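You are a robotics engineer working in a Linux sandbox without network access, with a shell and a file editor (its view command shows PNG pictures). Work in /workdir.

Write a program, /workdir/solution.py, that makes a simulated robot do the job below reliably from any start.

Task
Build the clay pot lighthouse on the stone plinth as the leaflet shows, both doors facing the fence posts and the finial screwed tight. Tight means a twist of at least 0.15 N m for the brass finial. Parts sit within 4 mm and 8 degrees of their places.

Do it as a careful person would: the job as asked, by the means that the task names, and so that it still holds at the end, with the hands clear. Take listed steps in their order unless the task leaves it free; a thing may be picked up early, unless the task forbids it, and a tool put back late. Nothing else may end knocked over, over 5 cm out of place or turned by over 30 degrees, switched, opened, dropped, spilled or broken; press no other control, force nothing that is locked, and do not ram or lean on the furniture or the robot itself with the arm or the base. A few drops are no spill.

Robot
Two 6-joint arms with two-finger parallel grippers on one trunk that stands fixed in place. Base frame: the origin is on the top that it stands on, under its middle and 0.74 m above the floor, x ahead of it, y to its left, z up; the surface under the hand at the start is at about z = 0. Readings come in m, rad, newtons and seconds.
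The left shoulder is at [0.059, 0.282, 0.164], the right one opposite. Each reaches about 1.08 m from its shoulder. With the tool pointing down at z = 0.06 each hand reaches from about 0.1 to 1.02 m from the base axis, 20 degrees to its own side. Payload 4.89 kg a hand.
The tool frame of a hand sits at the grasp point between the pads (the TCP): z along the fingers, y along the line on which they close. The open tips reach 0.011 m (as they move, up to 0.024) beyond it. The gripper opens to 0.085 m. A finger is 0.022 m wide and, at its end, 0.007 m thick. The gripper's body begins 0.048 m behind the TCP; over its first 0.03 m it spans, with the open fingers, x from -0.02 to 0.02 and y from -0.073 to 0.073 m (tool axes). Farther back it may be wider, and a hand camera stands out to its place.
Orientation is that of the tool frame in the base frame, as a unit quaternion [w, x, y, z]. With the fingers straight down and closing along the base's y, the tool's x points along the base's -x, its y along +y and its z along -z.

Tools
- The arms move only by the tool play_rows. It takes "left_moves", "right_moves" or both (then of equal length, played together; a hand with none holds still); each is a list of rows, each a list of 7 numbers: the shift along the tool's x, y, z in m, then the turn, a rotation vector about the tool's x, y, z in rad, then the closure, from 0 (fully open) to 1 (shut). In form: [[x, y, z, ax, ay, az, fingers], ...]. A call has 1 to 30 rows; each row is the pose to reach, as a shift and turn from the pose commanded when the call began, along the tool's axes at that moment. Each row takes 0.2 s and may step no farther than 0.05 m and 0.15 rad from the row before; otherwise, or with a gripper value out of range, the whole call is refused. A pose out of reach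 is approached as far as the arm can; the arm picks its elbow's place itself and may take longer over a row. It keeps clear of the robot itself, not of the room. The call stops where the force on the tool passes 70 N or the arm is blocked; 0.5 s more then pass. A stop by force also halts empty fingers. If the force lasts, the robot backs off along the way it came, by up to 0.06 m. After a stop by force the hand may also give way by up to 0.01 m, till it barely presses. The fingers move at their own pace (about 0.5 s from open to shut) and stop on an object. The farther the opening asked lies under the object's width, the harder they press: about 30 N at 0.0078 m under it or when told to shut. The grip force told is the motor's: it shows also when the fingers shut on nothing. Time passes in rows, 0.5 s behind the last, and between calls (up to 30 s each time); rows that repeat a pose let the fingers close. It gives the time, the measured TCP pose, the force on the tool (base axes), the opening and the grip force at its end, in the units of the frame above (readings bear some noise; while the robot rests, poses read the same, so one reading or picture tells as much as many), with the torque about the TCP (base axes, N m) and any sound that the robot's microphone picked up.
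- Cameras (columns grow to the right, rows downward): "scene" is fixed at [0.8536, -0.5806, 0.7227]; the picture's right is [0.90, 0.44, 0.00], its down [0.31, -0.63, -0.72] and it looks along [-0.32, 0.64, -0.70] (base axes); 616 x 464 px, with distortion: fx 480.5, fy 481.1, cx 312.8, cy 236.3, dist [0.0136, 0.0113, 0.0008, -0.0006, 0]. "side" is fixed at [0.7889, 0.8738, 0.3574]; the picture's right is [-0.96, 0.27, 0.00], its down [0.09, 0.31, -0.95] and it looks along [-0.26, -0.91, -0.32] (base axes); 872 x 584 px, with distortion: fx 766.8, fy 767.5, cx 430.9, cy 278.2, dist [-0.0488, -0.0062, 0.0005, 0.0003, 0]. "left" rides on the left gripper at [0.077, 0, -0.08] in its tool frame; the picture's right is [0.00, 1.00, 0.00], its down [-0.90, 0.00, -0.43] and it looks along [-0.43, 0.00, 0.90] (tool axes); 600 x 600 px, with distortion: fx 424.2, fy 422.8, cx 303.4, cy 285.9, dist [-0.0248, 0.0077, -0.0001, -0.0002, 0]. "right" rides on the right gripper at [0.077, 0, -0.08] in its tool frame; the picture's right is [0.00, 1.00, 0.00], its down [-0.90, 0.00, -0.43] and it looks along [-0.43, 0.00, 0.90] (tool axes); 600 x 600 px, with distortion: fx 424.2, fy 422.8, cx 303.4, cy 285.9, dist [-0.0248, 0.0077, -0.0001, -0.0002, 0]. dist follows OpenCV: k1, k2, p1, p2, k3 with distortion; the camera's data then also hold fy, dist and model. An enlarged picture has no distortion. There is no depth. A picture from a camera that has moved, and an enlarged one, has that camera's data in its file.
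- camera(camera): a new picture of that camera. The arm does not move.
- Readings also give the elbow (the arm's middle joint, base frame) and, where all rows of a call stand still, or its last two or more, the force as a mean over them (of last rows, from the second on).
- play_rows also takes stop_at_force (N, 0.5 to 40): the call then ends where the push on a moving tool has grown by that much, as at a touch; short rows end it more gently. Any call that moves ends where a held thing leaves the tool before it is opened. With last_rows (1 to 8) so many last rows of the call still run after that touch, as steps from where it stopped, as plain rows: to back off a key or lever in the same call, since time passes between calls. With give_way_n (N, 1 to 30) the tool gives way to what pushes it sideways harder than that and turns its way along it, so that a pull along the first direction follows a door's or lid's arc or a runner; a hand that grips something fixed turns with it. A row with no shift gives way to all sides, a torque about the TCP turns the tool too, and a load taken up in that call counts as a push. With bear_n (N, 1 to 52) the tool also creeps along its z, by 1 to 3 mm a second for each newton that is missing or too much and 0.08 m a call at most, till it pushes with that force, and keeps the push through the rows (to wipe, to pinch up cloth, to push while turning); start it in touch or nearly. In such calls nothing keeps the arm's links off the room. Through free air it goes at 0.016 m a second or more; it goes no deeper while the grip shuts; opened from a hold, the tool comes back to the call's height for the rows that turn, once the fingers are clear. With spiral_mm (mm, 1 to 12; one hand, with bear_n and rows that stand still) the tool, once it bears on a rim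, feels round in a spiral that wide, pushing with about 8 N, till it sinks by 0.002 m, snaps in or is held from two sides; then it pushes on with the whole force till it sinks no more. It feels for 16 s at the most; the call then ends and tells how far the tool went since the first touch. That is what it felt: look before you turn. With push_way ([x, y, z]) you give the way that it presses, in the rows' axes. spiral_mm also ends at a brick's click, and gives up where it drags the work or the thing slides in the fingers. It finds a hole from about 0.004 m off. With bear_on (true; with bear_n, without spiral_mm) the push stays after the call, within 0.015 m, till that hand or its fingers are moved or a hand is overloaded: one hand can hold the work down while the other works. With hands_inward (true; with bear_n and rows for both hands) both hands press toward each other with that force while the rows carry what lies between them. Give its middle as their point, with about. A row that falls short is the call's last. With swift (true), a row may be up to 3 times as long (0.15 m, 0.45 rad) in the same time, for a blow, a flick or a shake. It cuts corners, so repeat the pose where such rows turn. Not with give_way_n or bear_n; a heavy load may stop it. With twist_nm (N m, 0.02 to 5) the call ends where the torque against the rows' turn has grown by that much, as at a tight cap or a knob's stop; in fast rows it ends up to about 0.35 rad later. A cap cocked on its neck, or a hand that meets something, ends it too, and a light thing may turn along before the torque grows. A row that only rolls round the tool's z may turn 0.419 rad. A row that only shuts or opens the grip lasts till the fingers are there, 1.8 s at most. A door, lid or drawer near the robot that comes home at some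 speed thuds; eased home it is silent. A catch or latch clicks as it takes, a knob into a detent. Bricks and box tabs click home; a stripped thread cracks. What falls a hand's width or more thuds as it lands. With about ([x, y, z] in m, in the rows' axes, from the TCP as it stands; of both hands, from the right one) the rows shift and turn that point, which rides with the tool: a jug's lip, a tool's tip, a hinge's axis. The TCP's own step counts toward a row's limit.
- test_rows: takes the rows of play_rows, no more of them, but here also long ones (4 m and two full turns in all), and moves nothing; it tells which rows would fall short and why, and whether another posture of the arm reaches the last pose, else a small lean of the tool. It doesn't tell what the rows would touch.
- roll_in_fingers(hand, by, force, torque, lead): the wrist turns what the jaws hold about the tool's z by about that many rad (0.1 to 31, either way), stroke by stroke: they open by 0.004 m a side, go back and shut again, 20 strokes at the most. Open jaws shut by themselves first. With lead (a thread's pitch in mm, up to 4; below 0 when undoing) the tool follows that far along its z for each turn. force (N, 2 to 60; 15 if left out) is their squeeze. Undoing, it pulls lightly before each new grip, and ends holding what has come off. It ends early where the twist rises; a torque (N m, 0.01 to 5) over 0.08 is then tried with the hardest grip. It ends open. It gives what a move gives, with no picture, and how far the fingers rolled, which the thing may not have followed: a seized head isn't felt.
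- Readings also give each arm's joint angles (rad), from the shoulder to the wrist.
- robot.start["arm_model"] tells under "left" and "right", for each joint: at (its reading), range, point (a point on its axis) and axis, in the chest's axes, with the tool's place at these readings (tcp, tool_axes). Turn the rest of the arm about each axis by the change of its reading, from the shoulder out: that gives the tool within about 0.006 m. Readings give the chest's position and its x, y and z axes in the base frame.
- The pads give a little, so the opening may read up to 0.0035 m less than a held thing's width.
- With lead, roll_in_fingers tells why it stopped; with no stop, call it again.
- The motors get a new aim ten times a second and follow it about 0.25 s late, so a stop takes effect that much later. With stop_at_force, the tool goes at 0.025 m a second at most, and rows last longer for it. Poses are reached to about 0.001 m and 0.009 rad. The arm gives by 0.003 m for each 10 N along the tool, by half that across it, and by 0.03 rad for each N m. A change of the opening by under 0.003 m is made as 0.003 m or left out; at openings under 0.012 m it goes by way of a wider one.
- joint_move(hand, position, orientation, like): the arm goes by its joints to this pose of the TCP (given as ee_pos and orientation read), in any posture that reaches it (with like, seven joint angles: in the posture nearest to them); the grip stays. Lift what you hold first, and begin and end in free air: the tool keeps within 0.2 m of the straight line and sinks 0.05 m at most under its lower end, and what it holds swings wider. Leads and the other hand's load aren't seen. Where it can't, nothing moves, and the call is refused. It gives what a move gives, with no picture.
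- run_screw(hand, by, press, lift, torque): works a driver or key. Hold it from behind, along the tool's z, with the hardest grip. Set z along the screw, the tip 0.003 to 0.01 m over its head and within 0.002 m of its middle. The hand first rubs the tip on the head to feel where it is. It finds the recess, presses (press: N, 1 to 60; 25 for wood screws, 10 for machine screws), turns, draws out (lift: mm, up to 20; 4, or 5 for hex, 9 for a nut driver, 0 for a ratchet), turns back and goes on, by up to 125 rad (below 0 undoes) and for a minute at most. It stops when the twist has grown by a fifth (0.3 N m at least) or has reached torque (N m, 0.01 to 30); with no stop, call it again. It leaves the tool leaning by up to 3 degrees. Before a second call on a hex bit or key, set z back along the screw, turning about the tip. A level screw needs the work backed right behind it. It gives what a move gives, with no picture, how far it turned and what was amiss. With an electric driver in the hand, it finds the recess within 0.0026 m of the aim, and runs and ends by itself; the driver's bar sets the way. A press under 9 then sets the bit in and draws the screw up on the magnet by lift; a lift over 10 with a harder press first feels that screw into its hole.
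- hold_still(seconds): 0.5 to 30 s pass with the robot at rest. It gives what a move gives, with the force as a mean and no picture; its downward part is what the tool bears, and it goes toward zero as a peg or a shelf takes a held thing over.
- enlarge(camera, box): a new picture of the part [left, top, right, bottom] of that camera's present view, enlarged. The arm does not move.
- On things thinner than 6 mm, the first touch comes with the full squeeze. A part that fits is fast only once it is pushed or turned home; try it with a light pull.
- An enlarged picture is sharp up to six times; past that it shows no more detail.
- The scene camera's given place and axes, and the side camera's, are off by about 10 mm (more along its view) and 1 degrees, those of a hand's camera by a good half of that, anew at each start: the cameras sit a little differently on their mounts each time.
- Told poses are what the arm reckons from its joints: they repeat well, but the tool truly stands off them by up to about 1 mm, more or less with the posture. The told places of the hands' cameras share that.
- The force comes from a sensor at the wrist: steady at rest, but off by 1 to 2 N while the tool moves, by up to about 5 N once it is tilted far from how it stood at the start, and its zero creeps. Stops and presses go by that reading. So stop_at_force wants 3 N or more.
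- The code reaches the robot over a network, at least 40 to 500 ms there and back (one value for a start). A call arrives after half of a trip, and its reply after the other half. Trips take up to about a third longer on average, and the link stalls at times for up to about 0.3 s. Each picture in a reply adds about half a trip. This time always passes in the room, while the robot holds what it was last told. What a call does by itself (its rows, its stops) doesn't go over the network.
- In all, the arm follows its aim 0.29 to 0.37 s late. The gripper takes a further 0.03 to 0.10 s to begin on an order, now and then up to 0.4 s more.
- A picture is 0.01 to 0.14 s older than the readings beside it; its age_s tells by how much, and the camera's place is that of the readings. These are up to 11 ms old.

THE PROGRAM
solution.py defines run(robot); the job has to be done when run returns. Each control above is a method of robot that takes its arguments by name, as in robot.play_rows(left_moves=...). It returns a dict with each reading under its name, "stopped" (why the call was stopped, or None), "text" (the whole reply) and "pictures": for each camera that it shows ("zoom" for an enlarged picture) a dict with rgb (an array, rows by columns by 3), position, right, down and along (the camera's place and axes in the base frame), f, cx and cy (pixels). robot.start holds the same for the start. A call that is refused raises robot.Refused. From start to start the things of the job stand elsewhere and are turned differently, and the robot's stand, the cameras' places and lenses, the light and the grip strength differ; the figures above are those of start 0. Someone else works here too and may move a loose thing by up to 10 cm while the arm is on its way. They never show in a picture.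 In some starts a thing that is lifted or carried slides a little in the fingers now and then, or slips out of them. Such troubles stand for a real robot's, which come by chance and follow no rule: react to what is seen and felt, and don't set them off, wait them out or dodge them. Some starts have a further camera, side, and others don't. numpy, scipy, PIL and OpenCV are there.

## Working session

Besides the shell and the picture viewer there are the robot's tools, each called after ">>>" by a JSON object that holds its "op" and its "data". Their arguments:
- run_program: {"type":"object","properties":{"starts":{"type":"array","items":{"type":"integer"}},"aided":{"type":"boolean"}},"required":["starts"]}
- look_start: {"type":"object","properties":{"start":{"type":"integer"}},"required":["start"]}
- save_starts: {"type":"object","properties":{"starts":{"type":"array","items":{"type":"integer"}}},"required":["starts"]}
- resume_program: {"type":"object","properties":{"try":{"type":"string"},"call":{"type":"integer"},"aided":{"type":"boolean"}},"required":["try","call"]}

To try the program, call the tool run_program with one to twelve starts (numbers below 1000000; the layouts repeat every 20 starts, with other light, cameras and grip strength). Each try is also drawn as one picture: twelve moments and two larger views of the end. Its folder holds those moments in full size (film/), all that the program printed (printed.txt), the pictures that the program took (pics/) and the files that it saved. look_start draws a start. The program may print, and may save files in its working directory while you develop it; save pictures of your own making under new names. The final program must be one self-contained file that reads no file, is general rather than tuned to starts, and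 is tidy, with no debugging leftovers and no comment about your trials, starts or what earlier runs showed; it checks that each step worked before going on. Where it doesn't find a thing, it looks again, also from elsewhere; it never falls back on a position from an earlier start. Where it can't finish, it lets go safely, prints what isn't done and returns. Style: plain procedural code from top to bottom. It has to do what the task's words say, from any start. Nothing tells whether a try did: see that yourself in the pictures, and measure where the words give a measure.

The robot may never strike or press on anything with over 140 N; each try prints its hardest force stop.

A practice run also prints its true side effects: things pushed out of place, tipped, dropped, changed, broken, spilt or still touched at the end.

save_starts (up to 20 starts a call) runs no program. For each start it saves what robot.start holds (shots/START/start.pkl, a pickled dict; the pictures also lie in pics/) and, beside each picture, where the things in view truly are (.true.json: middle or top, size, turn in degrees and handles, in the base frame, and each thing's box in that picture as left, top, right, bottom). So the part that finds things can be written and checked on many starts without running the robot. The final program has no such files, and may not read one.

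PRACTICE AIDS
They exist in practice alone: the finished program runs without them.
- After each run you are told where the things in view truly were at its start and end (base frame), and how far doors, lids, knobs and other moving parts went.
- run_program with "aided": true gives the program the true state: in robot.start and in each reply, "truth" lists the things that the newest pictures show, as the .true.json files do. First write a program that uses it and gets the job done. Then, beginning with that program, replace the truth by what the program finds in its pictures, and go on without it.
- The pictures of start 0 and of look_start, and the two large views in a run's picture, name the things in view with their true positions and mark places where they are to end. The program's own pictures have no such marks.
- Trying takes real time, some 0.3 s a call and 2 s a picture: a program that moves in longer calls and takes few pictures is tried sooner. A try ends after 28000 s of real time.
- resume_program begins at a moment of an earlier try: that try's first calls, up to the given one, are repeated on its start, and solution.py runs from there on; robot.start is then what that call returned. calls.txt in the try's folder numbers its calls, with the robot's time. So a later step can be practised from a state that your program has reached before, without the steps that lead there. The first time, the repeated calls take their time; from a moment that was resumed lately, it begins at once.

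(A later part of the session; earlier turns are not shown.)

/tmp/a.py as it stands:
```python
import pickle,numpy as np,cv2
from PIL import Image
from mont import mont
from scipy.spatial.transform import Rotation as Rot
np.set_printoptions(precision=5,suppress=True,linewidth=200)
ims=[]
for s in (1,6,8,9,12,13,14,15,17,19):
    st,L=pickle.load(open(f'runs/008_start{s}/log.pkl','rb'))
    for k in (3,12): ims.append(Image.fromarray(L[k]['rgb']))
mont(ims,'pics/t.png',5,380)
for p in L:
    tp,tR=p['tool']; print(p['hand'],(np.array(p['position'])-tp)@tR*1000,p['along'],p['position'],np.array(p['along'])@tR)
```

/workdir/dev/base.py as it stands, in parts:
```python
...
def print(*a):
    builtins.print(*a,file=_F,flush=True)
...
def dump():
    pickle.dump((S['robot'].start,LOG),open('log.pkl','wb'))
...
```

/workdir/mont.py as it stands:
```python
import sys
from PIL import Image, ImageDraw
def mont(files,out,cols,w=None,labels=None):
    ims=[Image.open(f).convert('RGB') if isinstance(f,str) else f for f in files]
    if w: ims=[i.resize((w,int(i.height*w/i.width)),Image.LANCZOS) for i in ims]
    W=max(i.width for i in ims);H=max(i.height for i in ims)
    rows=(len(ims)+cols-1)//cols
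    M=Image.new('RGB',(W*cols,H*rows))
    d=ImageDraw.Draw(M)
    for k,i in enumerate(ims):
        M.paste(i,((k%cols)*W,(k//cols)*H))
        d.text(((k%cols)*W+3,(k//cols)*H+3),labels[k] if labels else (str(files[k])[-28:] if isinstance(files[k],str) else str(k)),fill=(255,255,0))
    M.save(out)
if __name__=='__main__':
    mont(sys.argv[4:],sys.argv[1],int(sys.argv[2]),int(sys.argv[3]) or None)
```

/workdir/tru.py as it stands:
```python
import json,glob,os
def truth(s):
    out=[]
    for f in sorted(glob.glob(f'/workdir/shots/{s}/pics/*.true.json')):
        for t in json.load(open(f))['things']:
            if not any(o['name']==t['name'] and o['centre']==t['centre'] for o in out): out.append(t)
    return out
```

```bash
cd /workdir; python3 - < /tmp/a.py
```

```text
right [ 77.46888  -0.44928 -80.21291] [ 0.0937 -0.0025 -0.9956] [ 0.5195 -0.3601  0.4808] [-0.42914 -0.00144  0.90324]
right [ 77.01889  -0.88442 -80.76564] [ 0.4325  0.0037 -0.9017] [ 0.3086 -0.2414  0.4795] [-0.42709  0.00103  0.90428]
right [ 77.74332  -0.66717 -80.55942] [-0.0832 -0.0023 -0.9965] [ 0.6304 -0.2405  0.42  ] [-0.42822  0.00056  0.90364]
right [ 77.44961  -0.94868 -80.64067] [ 0.0889 -0.0016 -0.996 ] [ 0.5206 -0.1001  0.4813] [-0.42686 -0.00055  0.90427]
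right [ 76.32966  -0.1156  -81.0844 ] [-0.0023 -0.4279 -0.9038] [0.4598 0.1159 0.411 ] [-0.43046 -0.00109  0.90259]
right [ 77.13055   0.14648 -80.78024] [ 0.3709  0.2172 -0.9029] [0.3931 0.0012 0.4106] [-0.42888 -0.0018   0.90335]
right [ 76.79481   0.30373 -80.72983] [-0.3668  0.209  -0.9066] [0.5258 0.0017 0.4112] [-0.43008  0.00091  0.90287]
left [ 75.77157   1.4782  -78.18525] [ 0.0939 -0.0055 -0.9955] [0.5208 0.4408 0.478 ] [-0.43107 -0.00497  0.90223]
left [ 75.43063   0.84354 -78.45584] [ 0.4325 -0.0041 -0.9016] [0.3107 0.3217 0.4772] [-0.42708 -0.00229  0.90419]
left [ 75.50216   0.68463 -79.18494] [-0.0835  0.0015 -0.9965] [0.6314 0.3207 0.4173] [-0.42843 -0.00244  0.90356]
left [ 75.59024   0.4     -78.57077] [ 0.0902 -0.0032 -0.9959] [0.5215 0.1806 0.4792] [-0.42772 -0.0032   0.90388]
left [ 76.44269  -0.63429 -77.96643] [ 0.0028  0.4247 -0.9053] [ 0.4613 -0.0374  0.4083] [-0.42981  0.00171  0.90289]
left [ 76.2413    0.77708 -78.25337] [ 0.3695 -0.2161 -0.9037] [0.394  0.0793 0.408 ] [-0.42979 -0.00097  0.90287]
left [ 77.98732   0.12503 -78.21964] [-0.3734 -0.2145 -0.9026] [0.5277 0.0794 0.4088] [-0.43156  0.00053  0.90215]
```

View /workdir/pics/t.png

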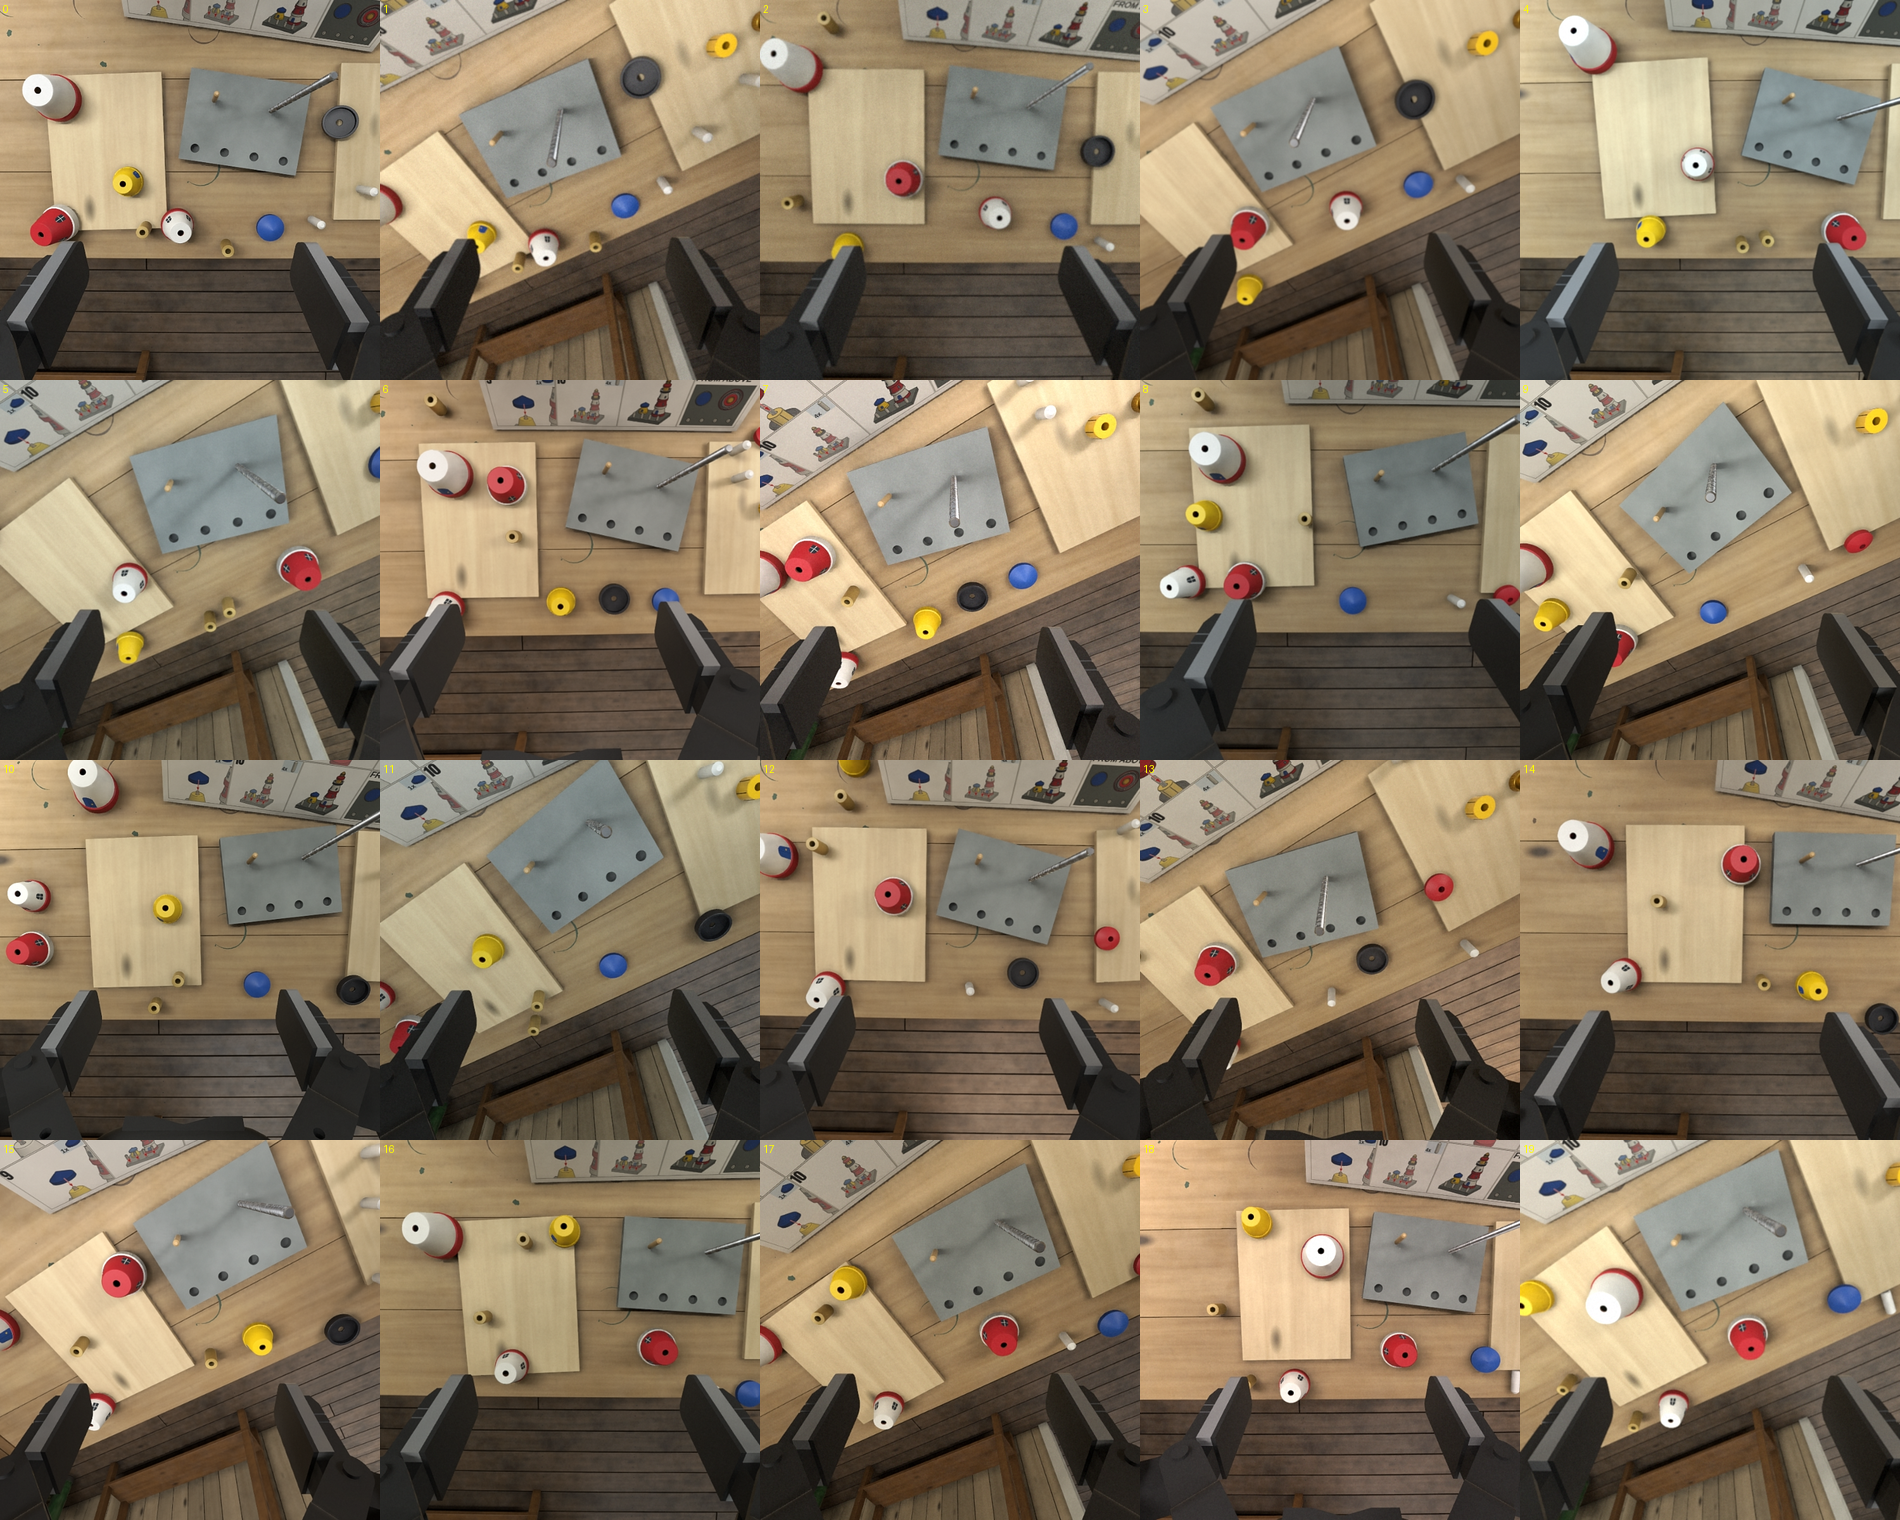

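```bash
cd /workdir; cat > dev/c1.py <<'E'
import numpy as np, cv2
from scipy.spatial.transform import Rotation
UP=np.array([0.,0.,1.])
def unit(v): return v/np.maximum(np.linalg.norm(v,axis=-1,keepdims=True),1e-12)
def turn(v): return Rotation.from_rotvec(v).as_matrix()
def turn_z(a): return turn([0,0,a])
def step(x,at,soft): return np.clip(0.5+(x-at)/(2*soft),0,1)
MOUNT={}
def make_view(pic,hand):
    img,f=pic['rgb'],pic['f']
    if 'dist' in pic:
        K=np.array([[f,0,pic['cx']],[0,pic['fy'],pic['cy']],[0,0,1]]); K2=K.copy(); K2[1,1]=f
        mx,my=cv2.initUndistortRectifyMap(K,np.array(pic['dist'],float),None,K2,img.shape[1::-1],cv2.CV_32FC1)
        img=cv2.remap(img,mx,my,cv2.INTER_CUBIC,borderMode=cv2.BORDER_REPLICATE)
    R=Rotation.from_matrix(np.c_[pic['right'],pic['down'],pic['along']]).as_matrix()
    free=np.ones(img.shape[:2],np.uint8); free[330:,:215]=0; free[330:,390:]=0;free[560:]=0
    free[:4]=free[-4:]=0; free[:,:4]=free[:,-4:]=0
    return dict(rgb=img,img=cv2.GaussianBlur(img.astype(np.float32),(0,0),0.7),R0=R,p0=np.array(pic['position'],float),f=f,c=np.array([pic['cx'],pic['cy']]),hand=hand,free=free,pic=pic)
def eye(v):
    m=MOUNT[v['hand']]
    return v['p0']+v['R0']@m[3:],v['R0']@turn(m[:3])
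def project(v,X):
    p,R=eye(v); Y=(X-p)@R
    return v['c']+v['f']*Y[...,:2]/np.maximum(Y[...,2:],1e-3)
def lookup(img,uv,how=cv2.INTER_LINEAR): return cv2.remap(img,np.asarray(uv,np.float32),None,how)
def grid(x0,x1,y0,y1,d,z):
    x,y=np.meshgrid(np.arange(x0,x1,d),np.arange(y0,y1,d))
    return np.dstack([x,y,np.full_like(x,z)])
def wood_of(views):
    X=grid(0.36,0.68,-0.4,0.5,0.005,0)
    C=np.vstack([lookup(v['img'],project(v,X))[lookup(v['free'],project(v,X),0)>0] for v in views])
    L=np.log(C+6); return np.array([np.median(L[:,0]-L[:,1]),np.median(L[:,1]-L[:,2]),np.median(L.max(1))])
def hues(C,wood):
    L=np.log(np.maximum(C,0)+6)
    return L[...,0]-L[...,1]-wood[0],L[...,1]-L[...,2]-wood[1],L.max(-1)-wood[2]
PL=dict(u=0.075,v=0.1,top=0.024,hr=0.0075,hu=0.055,hv=0.025)
def holes(): return np.array([[PL['hu'],k*PL['hv'],PL['top']] for k in(-3,-1,1,3)])
def spot_plinth(v,wood):
    d=0.0025; X=grid(0.15,0.8,-0.32,0.42,d,PL['top']); uv=project(v,X)
    a,b,l=hues(lookup(v['img'],uv),wood); seen=lookup(v['free'],uv,0)
    grey=step(-a-b,0.24,0.1)*step(-a-b,0.9,-0.1)*step(l,-1.2,0.2)
    dot=np.clip(cv2.medianBlur(np.clip(l*60+180,0,255).astype(np.uint8),15)/60-3-l,0,0.6)
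    dot=cv2.dilate(cv2.GaussianBlur(dot.astype(np.float32),(0,0),1.5)*grey.astype(np.float32).clip(1),np.ones((3,3)))
    T=grid(-0.15,0.15+d/2,-0.15,0.15+d/2,d,PL['top']); best=(-9,)
    for yaw in np.radians(np.arange(0,360,4)):
        Q=T@turn_z(yaw); out=np.maximum(abs(Q[...,0])-PL['u'],abs(Q[...,1])-PL['v'])
        inner,ring=(out<0)&(out>-0.02),(out>0)&(out<0.02)
        hole=np.linalg.norm(Q[:,:,None]-holes(),axis=-1).min(-1)<0.004
        sc=cv2.filter2D(((grey-0.5)*seen).astype(np.float32),-1,(inner/inner.sum()-ring/ring.sum()).astype(np.float32),borderType=0)+cv2.filter2D((dot*seen).astype(np.float32),-1,(hole/hole.sum()).astype(np.float32),borderType=0)
        k=np.unravel_index(sc.argmax(),sc.shape)
        if sc[k]>best[0]: best=(sc[k],X[k],yaw)
    return best
E
cat > /tmp/a.py <<'E'
import sys,pickle,time; sys.path.insert(0,'dev')
from c1 import *
from tru import truth
np.set_printoptions(precision=1,suppress=True,linewidth=200)
for s in (1,6,7,8,9,12,13,14,15,17,19):
    st,L=pickle.load(open(f'runs/008_start{s}/log.pkl','rb'))
    T=[t for t in truth(s) if 'plinth' in t['name']][0]
    for h in ('right','left'):
        MOUNT[h]=np.zeros(6)
        V=[make_view(p,h) for p in L if p['hand']==h]
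        w=wood_of(V); t=time.time(); o=''
        for v in V[1:]:
            sc,p,yaw=spot_plinth(v,w)
            o+='| %.2f %4.0f %4.0f %4.0f '%(sc,*(p[:2]-T['centre'][:2])*1000,(np.degrees(yaw)+90-T['yaw']+180)%360-180)
        print(s,h[0],o,'%.1f'%(time.time()-t))
E
python3 - < /tmp/a.py
```

```text
1 r | 1.29   -3   -1    0 | 0.97   -3   -1    0 | 1.41   -3   -1    0 | 1.44   -1    2    0 | 1.38   -1   -1    0 | 1.36    2   -1    0  4.8
1 l | 0.71    2    4    0 | 0.49   19   77  176 | 1.39    4    2    0 | 0.99    2   -3    0 | 1.35   -1   -1    0 | 1.33    2    2    0  4.7
6 r | 1.28    9   -0   -1 | 0.93   11   -0   -1 | 1.34    9    2   -1 | 1.39    4   -5   -1 | 1.33    6    5   -1 | 1.38   -4   -0   -1  4.6
6 l | 0.75   14  102   -1 | 0.44   14   92   11 | 1.35    4    5   -1 | 0.97    1    2   -1 | 1.34   -1    2   -1 | 1.33   -1    5   -1  4.8
7 r | 0.69    3    6    0 | 0.48  -22  -49  -92 | 1.40    3    3    0 | 1.21    3    1    0 | 1.43    1    3    0 | 1.42    1    1    0  4.8
7 l | 1.22    1   13    0 | 0.92    6   13    0 | 1.25    3    8    0 | 1.27   -9    1    0 | 1.25    3    3    0 | 1.23    1   -9    0  4.8
8 r | 0.88   -5    2    3 | 0.65   -5    2    3 | 1.41   -0    4   -1 | 1.38    2   -1   -1 | 1.40   -3    2   -1 | 1.40   -3   -3   -1  4.6
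8 l | 1.12   -5   12   -1 | 0.75   -0   12   -1 | 1.38   -3    7   -1 | 1.37   -5   -3   -1 | 1.37   -0    7   -1 | 1.30    7   -1   -1  4.6
9 r | 1.13  -12  -18    1 | 0.89   -7  -13    1 | 1.33   -7  -10    1 | 1.31  -12    7    1 | 1.29    0  -10    1 | 1.29   10    7    1  4.9
9 l | 0.86    0   -3    1 | 0.48    5   -3    1 | 1.41    3   -5    1 | 1.33    5    2    1 | 1.42   -2   -8    1 | 1.40   -5    5    1  4.8
12 r | 0.96  -20    9    1 | 0.69  -20   16    1 | 1.40  -17   14    1 | 1.46   10   16    1 | 1.39  -22   -1    1 | 1.36   10  -19    1  4.9
12 l | 1.00   -7    9    1 | 0.69   -2    6    1 | 1.37   -2    4    1 | 1.31   -5   -4    1 | 1.39   -2    4    1 | 1.38    5   -1    1  4.7
13 r | 0.90    4  -10    2 | 0.63    6  -12    2 | 1.23    9   -7    2 | 1.25   -1  -10    2 | 1.24    6    0    2 | 1.23   -6    0    2  4.5
13 l | 1.12   -4    3   -2 | 0.84   -1    3   -2 | 1.33   -1   -2    2 | 1.30    4   -5    2 | 1.30   -1   -2    2 | 1.30    4    3    2  4.6
14 r | 1.21    5   -5   -2 | 0.90    7   -5   -2 | 1.29    5   -3   -2 | 1.32   -3   -3   -2 | 1.26    2    2   -2 | 1.28   -5    5   -2  4.7
14 l | 0.76    7   15    2 | 0.46   47   32   90 | 1.23   10   12   -2 | 1.08   -0   15   -2 | 1.24    7   -0   -2 | 1.22   -8    2   -2  4.7
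15 r | 0.64    5    6    1 | 0.52   13  -42  -87 | 1.34    5    3    1 | 1.21    3   -4    1 | 1.41    3    6    1 | 1.41   -2    1    1  4.7
15 l | 1.21    5    1    1 | 0.92   10    1    1 | 1.30    8   -4    1 | 1.31    5    3    1 | 1.27    3   -9    1 | 1.26   -7   -2    1  4.6
17 r | 0.82   -6    5   -1 | 0.48    1  -40  -89 | 1.42   -6    5   -1 | 1.28    4    8   -1 | 1.42   -9    0   -1 | 1.42    4   -5   -1  4.5
17 l | 1.26    1    5   -1 | 0.89    6    5   -1 | 1.36    4    3   -1 | 1.35    1    0   -1 | 1.35    1   -2   -1 | 1.29   -1   -2   -1  4.6
19 r | 0.89    1   -5    4 | 0.63    6   -5    0 | 1.30    6   -0    0 | 1.28    1   -8    0 | 1.28    3    7    0 | 1.29   -9   -0    0  4.8
19 l | 1.08   -7    2    0 | 0.73   -4   -0    0 | 1.39   -7   -0    0 | 1.39    1  -10    0 | 1.39   -7    7    0 | 1.36   11    5    0  4.7
```

```bash
cd /workdir; cat >> dev/c1.py <<'E'
def plinth_edges():
    X,T,K=[],[],[]
    c=np.array([[1,1],[-1,1],[-1,-1],[1,-1],[1,1]])*[PL['u'],PL['v']]
    for a,b in zip(c,c[1:]):
        for w in np.linspace(0.04,0.96,30): X.append([*(a+(b-a)*w),PL['top']]); T.append([*unit(b-a),0]); K.append(0)
    for h in holes():
        for t in np.arange(16)*np.pi/8: X.append(h+PL['hr']*np.array([np.cos(t),np.sin(t),0])); T.append([np.sin(t),-np.cos(t),0]); K.append(1)
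    return np.array(X),np.array(T),np.array(K)
def measure(v,X,T,reach,agree=None):
    p,R=eye(v); uv=project(v,X); t=unit(project(v,X+1e-4*T)-uv); n=t[:,::-1]*[-1,1]
    s=np.arange(-reach-3,reach+3.01,0.5); P=uv[:,None]+s[:,None]*n[:,None]
    C=sum(lookup(v['img'],P+k*t[:,None],cv2.INTER_CUBIC) for k in(-1,0,1))/3
    G=np.linalg.norm(C[:,2:]-C[:,:-2],axis=2)
    g0,g,g1=G[:,4:-6],G[:,5:-5],G[:,6:-4]; s=s[6:-6]
    sc=np.sqrt(g)*((g>=g0)&(g>g1))*np.exp(-(s/reach)**2)*(agree(C) if agree else 1)
    k=sc.argmax(1); i=np.arange(len(k)); a,b,c=g0[i,k],g[i,k],g1[i,k]
    off=s[k]+0.25*(a-c)/np.minimum(a-2*b+c,-1e-6)
    ok=(sc[i,k]>0.3)&(b>2.5)&(lookup(v['free'],uv[None],0)[0]>0)
    Y=(X-p)@R; g=v['f']/Y[:,2:]*np.c_[n,-(n*Y[:,:2]).sum(1)/Y[:,2]]
    return off,ok,g@R.T,np.c_[np.cross(Y,g),g]
def calibrate(V,wood,verbose=False):
    h=V[0]['hand']; MOUNT[h]=np.zeros(6)
    S=[spot_plinth(v,wood) for v in V]; use=[(v,s) for v,s in zip(V,S) if s[0]>0.85]
    yaw=max(S,key=lambda s:s[0])[2]
    from scipy.optimize import least_squares
    U=[(v,project(v,s[1][None])[0]) for v,s in use]
    def res(x):
        MOUNT[h]=x[:6]
        return np.r_[np.concatenate([project(v,np.r_[x[6:],PL['top']])-uv for v,uv in U])/3,x[:3]/0.012,x[3:6]/0.008]
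    x=least_squares(res,np.r_[np.zeros(6),use[0][1][1][:2]],loss='soft_l1',x_scale=0.01).x
    MOUNT[h]=x[:6]; return np.r_[x[6:],0],yaw,[v for v,s in use]
def refine(V,wood,p,yaw,reaches=(14,10,7,5,3,2,2,2)):
    h=V[0]['hand']; X0,T0,K=plinth_edges()
    def agree(C):
        a,b,l=hues(C,wood); grey=step(-a-b,0.24,0.1)
        return 0.1+grey[:,2:-10]*np.where(K[:,None],step(l[:,2:-10]-l[:,10:-2],0.1,0.1),1-0.6*grey[:,10:-2])
    for reach in reaches:
        R=turn_z(yaw); X=p+X0@R.T; T=T0@R.T; A=[];B=[]
        for v in V:
            off,ok,g,jc=measure(v,X,T,reach,agree)
            w=ok/np.sqrt(1+(off/(0.25*reach))**2)/0.5
            A.append(np.c_[-jc,g[:,:2],np.cross(X-p,g)[:,2]]*w[:,None]);B.append(off*w)
        W=np.r_[[1/0.012]*3,[1/0.008]*3]
        A.append(np.c_[np.diag(W),np.zeros((6,3))]);B.append(-W*MOUNT[h])
        d=np.linalg.lstsq(np.vstack(A),np.concatenate(B),rcond=None)[0]
        MOUNT[h]=MOUNT[h]+d[:6]; p=p+[d[6],d[7],0]; yaw+=d[8]
    return p,yaw
E
cat > /tmp/a.py <<'E'
import sys,pickle,time; sys.path.insert(0,'dev')
from c1 import *
from tru import truth
np.set_printoptions(precision=1,suppress=True,linewidth=200)
OUT={}
for s in (1,6,7,8,9,12,13,14,15,17,19):
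    st,L=pickle.load(open(f'runs/008_start{s}/log.pkl','rb'))
    T=[t for t in truth(s) if 'plinth' in t['name']][0]
    for h in ('right','left'):
        MOUNT[h]=np.zeros(6)
        V=[make_view(p,h) for p in L if p['hand']==h]
        w=wood_of(V)
        p0,yaw0,U=calibrate(V[1:],w); m0=MOUNT[h].copy()
        o=''
        for mode in (0,1):
            if mode:
                for v in V:
                    tp,tR=v['pic']['tool']; v['p0']=tp+tR@[0.077,0,-0.08]; al=np.array([-0.43,0,0.9028]); v['R0']=tR@np.c_[[0,1,0],np.cross(al,[0,1,0]),al]
            MOUNT[h]=m0.copy()
            p,yaw=refine(V,w,p0,yaw0)
            if not mode: OUT[s,h]=(MOUNT[h].copy(),p,yaw,w)
            X0,T0,K=plinth_edges(); R=turn_z(yaw); e=[]
            for v in V:
                off,ok,g,jc=measure(v,p+X0@R.T,T0@R.T,2.5); e+=list(abs(off[ok]))
            o+='| rot%s tr%s pl%s yaw %.1f med %.2f '%(MOUNT[h][:3]*1000,MOUNT[h][3:]*1000,(p[:2]-T['centre'][:2])*1000,np.degrees(yaw)+90-T['yaw']-360*(yaw>3),np.median(e))
        print(s,h[0],o)
pickle.dump(OUT,open('dev/cal.pkl','wb'))
E
python3 - < /tmp/a.py
```

```text
1 r | rot[-5.6 -1.3 -0.5] tr[ 1.3 -1.2  3.5] pl[-0.8  0.3] yaw -0.2 med 0.30 | rot[-7.7 -4.5 -4.6] tr[ 3.2 -1.5  2.8] pl[-0.4 -0.1] yaw -0.2 med 0.32 
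1 l | rot[-4.6  0.1 11.3] tr[-0.4  0.7 -8.3] pl[ 1.6 -1.9] yaw -0.5 med 0.41 | rot[-13.   -5.2   8.7] tr[ 2.5 -3.6 -6.9] pl[ 0.7 -0.4] yaw -0.6 med 0.39 
6 r | rot[ 9.5  9.2 -1.9] tr[-6.1 -1.5 -1.8] pl[ 1.3 -0.6] yaw -0.1 med 0.32 | rot[ 6.2  8.6 -5.3] tr[-5.4 -2.4 -2.7] pl[ 0.7 -0.4] yaw 0.1 med 0.38 
6 l | rot[ 6.3 -0.2 12.3] tr[ 0.8  4.5 -7.9] pl[-0.5  1.3] yaw -0.3 med 0.33 | rot[-2.9 -1.  10.3] tr[ 1.7  0.  -6.3] pl[-0.2  0.2] yaw -0.3 med 0.31 
7 r | rot[12.5 -4.7 -1.1] tr[-0.3  3.8  0.9] pl[1.4 1.4] yaw -0.3 med 0.37 | rot[10.6 -1.1 -4.2] tr[-1.1  3.4  0.4] pl[1.2 1.3] yaw -0.2 med 0.36 
7 l | rot[  4.8 -12.3   8. ] tr[-2.9  2.8 -9.5] pl[-0.7 -1. ] yaw -0.7 med 0.38 | rot[  7.7 -15.6   4.4] tr[-0.9  3.5 -7.9] pl[ 0.4 -0.5] yaw -0.5 med 0.38 
8 r | rot[-7.7 -6.5 -0.9] tr[-0.8 -2.7 -1. ] pl[-1.1 -0.5] yaw 0.1 med 0.24 | rot[-3.1 -3.  -0.8] tr[-2.1 -0.2 -1.1] pl[-0.2  0.3] yaw 0.1 med 0.27 
8 l | rot[-5.1 -0.6  2.6] tr[-5.4  2.7 -3.8] pl[0.7 0.2] yaw -0.1 med 0.37 | rot[-5.5 -2.3 -1.2] tr[-4.2  1.6 -2. ] pl[-0.1  0.1] yaw 0.1 med 0.38 
9 r | rot[-6.4 12.   6.9] tr[ 5.3  4.8 -4.5] pl[-0.5  1.4] yaw 0.3 med 0.28 | rot[-5.2 15.   6.6] tr[ 3.9  5.8 -4.8] pl[-0.2  0.3] yaw 0.4 med 0.34 
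9 l | rot[-2.6  1.7 -0.5] tr[ 5.9 -2.5 -3.1] pl[-0.7 -0.1] yaw -0.0 med 0.31 | rot[ 0.   2.2 -0. ] tr[ 5.6 -2.  -1.5] pl[-1.   0.1] yaw 0.1 med 0.29 
12 r | rot[-14.4  -3.    0.9] tr[-10.    9.2   9.1] pl[-1.2 -1.2] yaw 0.3 med 0.35 | rot[-20.4   2.8   0.3] tr[-12.2   4.8   8.5] pl[-1.9 -0.7] yaw 0.5 med 0.39 
12 l | rot[-0.3 -4.1 -2.1] tr[-2.   3.7 -0.9] pl[-1.1 -1.1] yaw 0.2 med 0.27 | rot[-2.4 -4.6 -1.7] tr[-1.9  2.2  0.2] pl[-0.4 -0.4] yaw 0.1 med 0.28 
13 r | rot[17.3 -6.6  4.9] tr[  3.    3.9 -15.9] pl[ 0.2 -1.3] yaw 0.1 med 0.31 | rot[ 8.  -6.8  1.8] tr[  3.4   0.4 -16.8] pl[ 0.4 -0.4] yaw 0.2 med 0.36 
13 l | rot[-5.3  5.3  7.5] tr[-1.3  2.4 -5.5] pl[ 1.1 -0.6] yaw -0.1 med 0.25 | rot[-6.3  0.2  3.2] tr[ 1.1  1.3 -4.1] pl[0.1 0.1] yaw 0.0 med 0.38 
14 r | rot[  1.2  -1.  -12.8] tr[ 2.4 -1.3 -8.2] pl[-0.8 -0.6] yaw -0.2 med 0.27 | rot[  2.3  -1.3 -14.3] tr[ 2.6 -0.5 -8.7] pl[0.  0.4] yaw -0.1 med 0.25 
14 l | rot[ 9.2 -3.7 -2. ] tr[  2.5  -0.6 -21.7] pl[1.5 1.1] yaw -0.4 med 0.31 | rot[ 9.3 -6.  -4.8] tr[  3.6  -1.4 -15.7] pl[1.  0.3] yaw -0.3 med 0.29 
15 r | rot[ 1.8 -1.  -7.6] tr[-1.7 -3.7  4.5] pl[-1.  -0.9] yaw 0.4 med 0.30 | rot[ 0.7  4.1 -7.3] tr[-3.8 -4.1  4.2] pl[-0.3 -0.9] yaw 0.5 med 0.39 
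15 l | rot[-6.3  2.1  4.5] tr[  3.7  -5.2 -11.8] pl[ 0.7 -0.8] yaw 0.3 med 0.26 | rot[-1.3  5.4  2.8] tr[  2.3  -3.7 -10.2] pl[-0.5 -0.4] yaw 0.4 med 0.40 
17 r | rot[-9.3 -4.6 -0.9] tr[-1.6  2.1  4. ] pl[0.1 0.9] yaw -0.3 med 0.21 | rot[-12.1  -1.   -1.5] tr[-2.8  1.5  2.9] pl[-0.1  0.3] yaw -0.2 med 0.40 
17 l | rot[ 3.8 -0.1  5.5] tr[-0.6  1.7 -9.3] pl[ 0.8 -1. ] yaw -0.5 med 0.29 | rot[ 4.9 -2.8  2.9] tr[ 0.7  1.7 -7.2] pl[ 0.3 -0.1] yaw -0.4 med 0.41 
19 r | rot[ 1.  -6.   5.3] tr[ -1.9  -3.  -16.3] pl[-0.8 -0.8] yaw 0.4 med 0.27 | rot[13.6 -5.8  3. ] tr[ -1.9   2.8 -16.3] pl[-0.3 -0.1] yaw 0.6 med 0.37 
19 l | rot[-16.8  -1.3  10.7] tr[-2.   1.1  5.4] pl[ 1.  -0.2] yaw 0.2 med 0.32 | rot[-8.8 -6.9  8. ] tr[0.6 3.8 7.5] pl[ 0.7 -0.1] yaw 0.3 med 0.47 
```

```bash
cd /workdir; cat > /tmp/a.py <<'E'
import sys,pickle,time; sys.path.insert(0,'dev')
from c1 import *
from tru import truth
np.set_printoptions(precision=2,suppress=True,linewidth=200)
CAL=pickle.load(open('dev/cal.pkl','rb'))
res=[];sh={0:[],1:[]}
for s in (1,6,7,8,9,12,13,14,15,17,19):
    st,L=pickle.load(open(f'runs/008_start{s}/log.pkl','rb'))
    for h in ('right','left'):
        m0,p0,yaw0,w=CAL[s,h]
        V=[make_view(p,h) for p in L if p['hand']==h]
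        X0,T0,K=plinth_edges()
        for mode in (0,1):
            if mode:
                for v in V:
                    tp,tR=v['pic']['tool']; v['p0']=tp+tR@[0.077,0,-0.08]; al=np.array([-0.43,0,0.9028]); v['R0']=tR@np.c_[[0,1,0],np.cross(al,[0,1,0]),al]
            MOUNT[h]=m0.copy(); p,yaw=refine(V,w,p0,yaw0,(8,5,3,2,2)); R=turn_z(yaw); X=p+X0@R.T
            for v in V[3:]:
                off,ok,g,jc=measure(v,X,T0@R.T,3)
                if ok.mean()<0.8: continue
                gl=g@R
                J=np.c_[gl,np.cross(X-p,g)[:,2]*10, gl[:,0]*np.sign(X0[:,0])*(K==0), (gl[:,:2]*unit(T0[:,1::-1]*[-1,1])).sum(1)*(K==1), gl[:,0]*(K==1), gl[:,1]*(K==1)*X0[:,1].round(3)/0.075,gl[:,1]*(K==1)]
                wt=ok*1.
                for it in range(6):
                    d=np.linalg.lstsq(J*wt[:,None],off*wt,rcond=None)[0]; r=off-J@d; wt=ok/np.sqrt(1+(r/0.15)**2)
                sh[mode].append(d[:4]*1000)
                if not mode: res.append(np.r_[d[4:]*1000,np.median(abs(r[ok]))])
res=np.array(res); print('du dhr dhu dhv3 dv med',np.median(res,0),res.std(0))
for m in (0,1): print(m,np.mean(sh[m],0),np.std(sh[m],0))
E
python3 - < /tmp/a.py
```

```text
du dhr dhu dhv3 dv med [-0.04 -0.25 -1.04  0.06  0.03  0.07] [0.13 0.11 0.11 0.09 0.14 0.01]
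0 [ 0.32  0.03  0.38 -0.  ] [0.34 0.25 0.59 0.05]
1 [0.36 0.05 0.5  0.  ] [0.44 0.37 0.75 0.13]
```

```bash
cd /workdir; sed -i "s/hr=0.0075,hu=0.055/hr=0.0073,hu=0.054/" dev/c1.py; cat > /tmp/a.py <<'E'
import sys,pickle,time; sys.path.insert(0,'dev')
from c1 import *
from tru import truth
from mont import mont
from PIL import Image
CAL=pickle.load(open('dev/cal.pkl','rb'))
ims=[]
for s in (1,6,7,8,9,12,13,14,15,17,19):
    st,L=pickle.load(open(f'runs/008_start{s}/log.pkl','rb'))
    VV=[]
    for h in ('right','left'):
        m0,p0,yaw0,w=CAL[s,h]
        V=[make_view(p,h) for p in L if p['hand']==h]; MOUNT[h]=m0.copy(); p,yaw=refine(V,w,p0,yaw0,(5,3,2,2)); CAL[s,h]=(MOUNT[h].copy(),p,yaw,w)
        for v in V: v['wood']=w
        VV+=V
    for name in ('cane spacer','brass finial'):
        t=[t for t in truth(s) if t['name']==name][0]; n=0
        for v in VV[::2]+VV[1::2]:
            uv=project(v,np.array([t['centre']]))[0]
            if n<2 and lookup(v['free'],uv[None,None],0)[0,0] and (abs(uv-300)<260).all():
                C=cv2.getRectSubPix(v['img'],(56,56),tuple(uv)); a,b,l=hues(C,v['wood']); n+=1
                im=np.vstack([C,np.dstack([128+b*400]*3),np.dstack([128+l*150]*3)])
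                ims.append(Image.fromarray(im.clip(0,255).astype(np.uint8)))
pickle.dump(CAL,open('dev/cal.pkl','wb'))
mont(ims,'pics/t.png',16,112)
E
python3 - < /tmp/a.py
```

```text
(no output)
```

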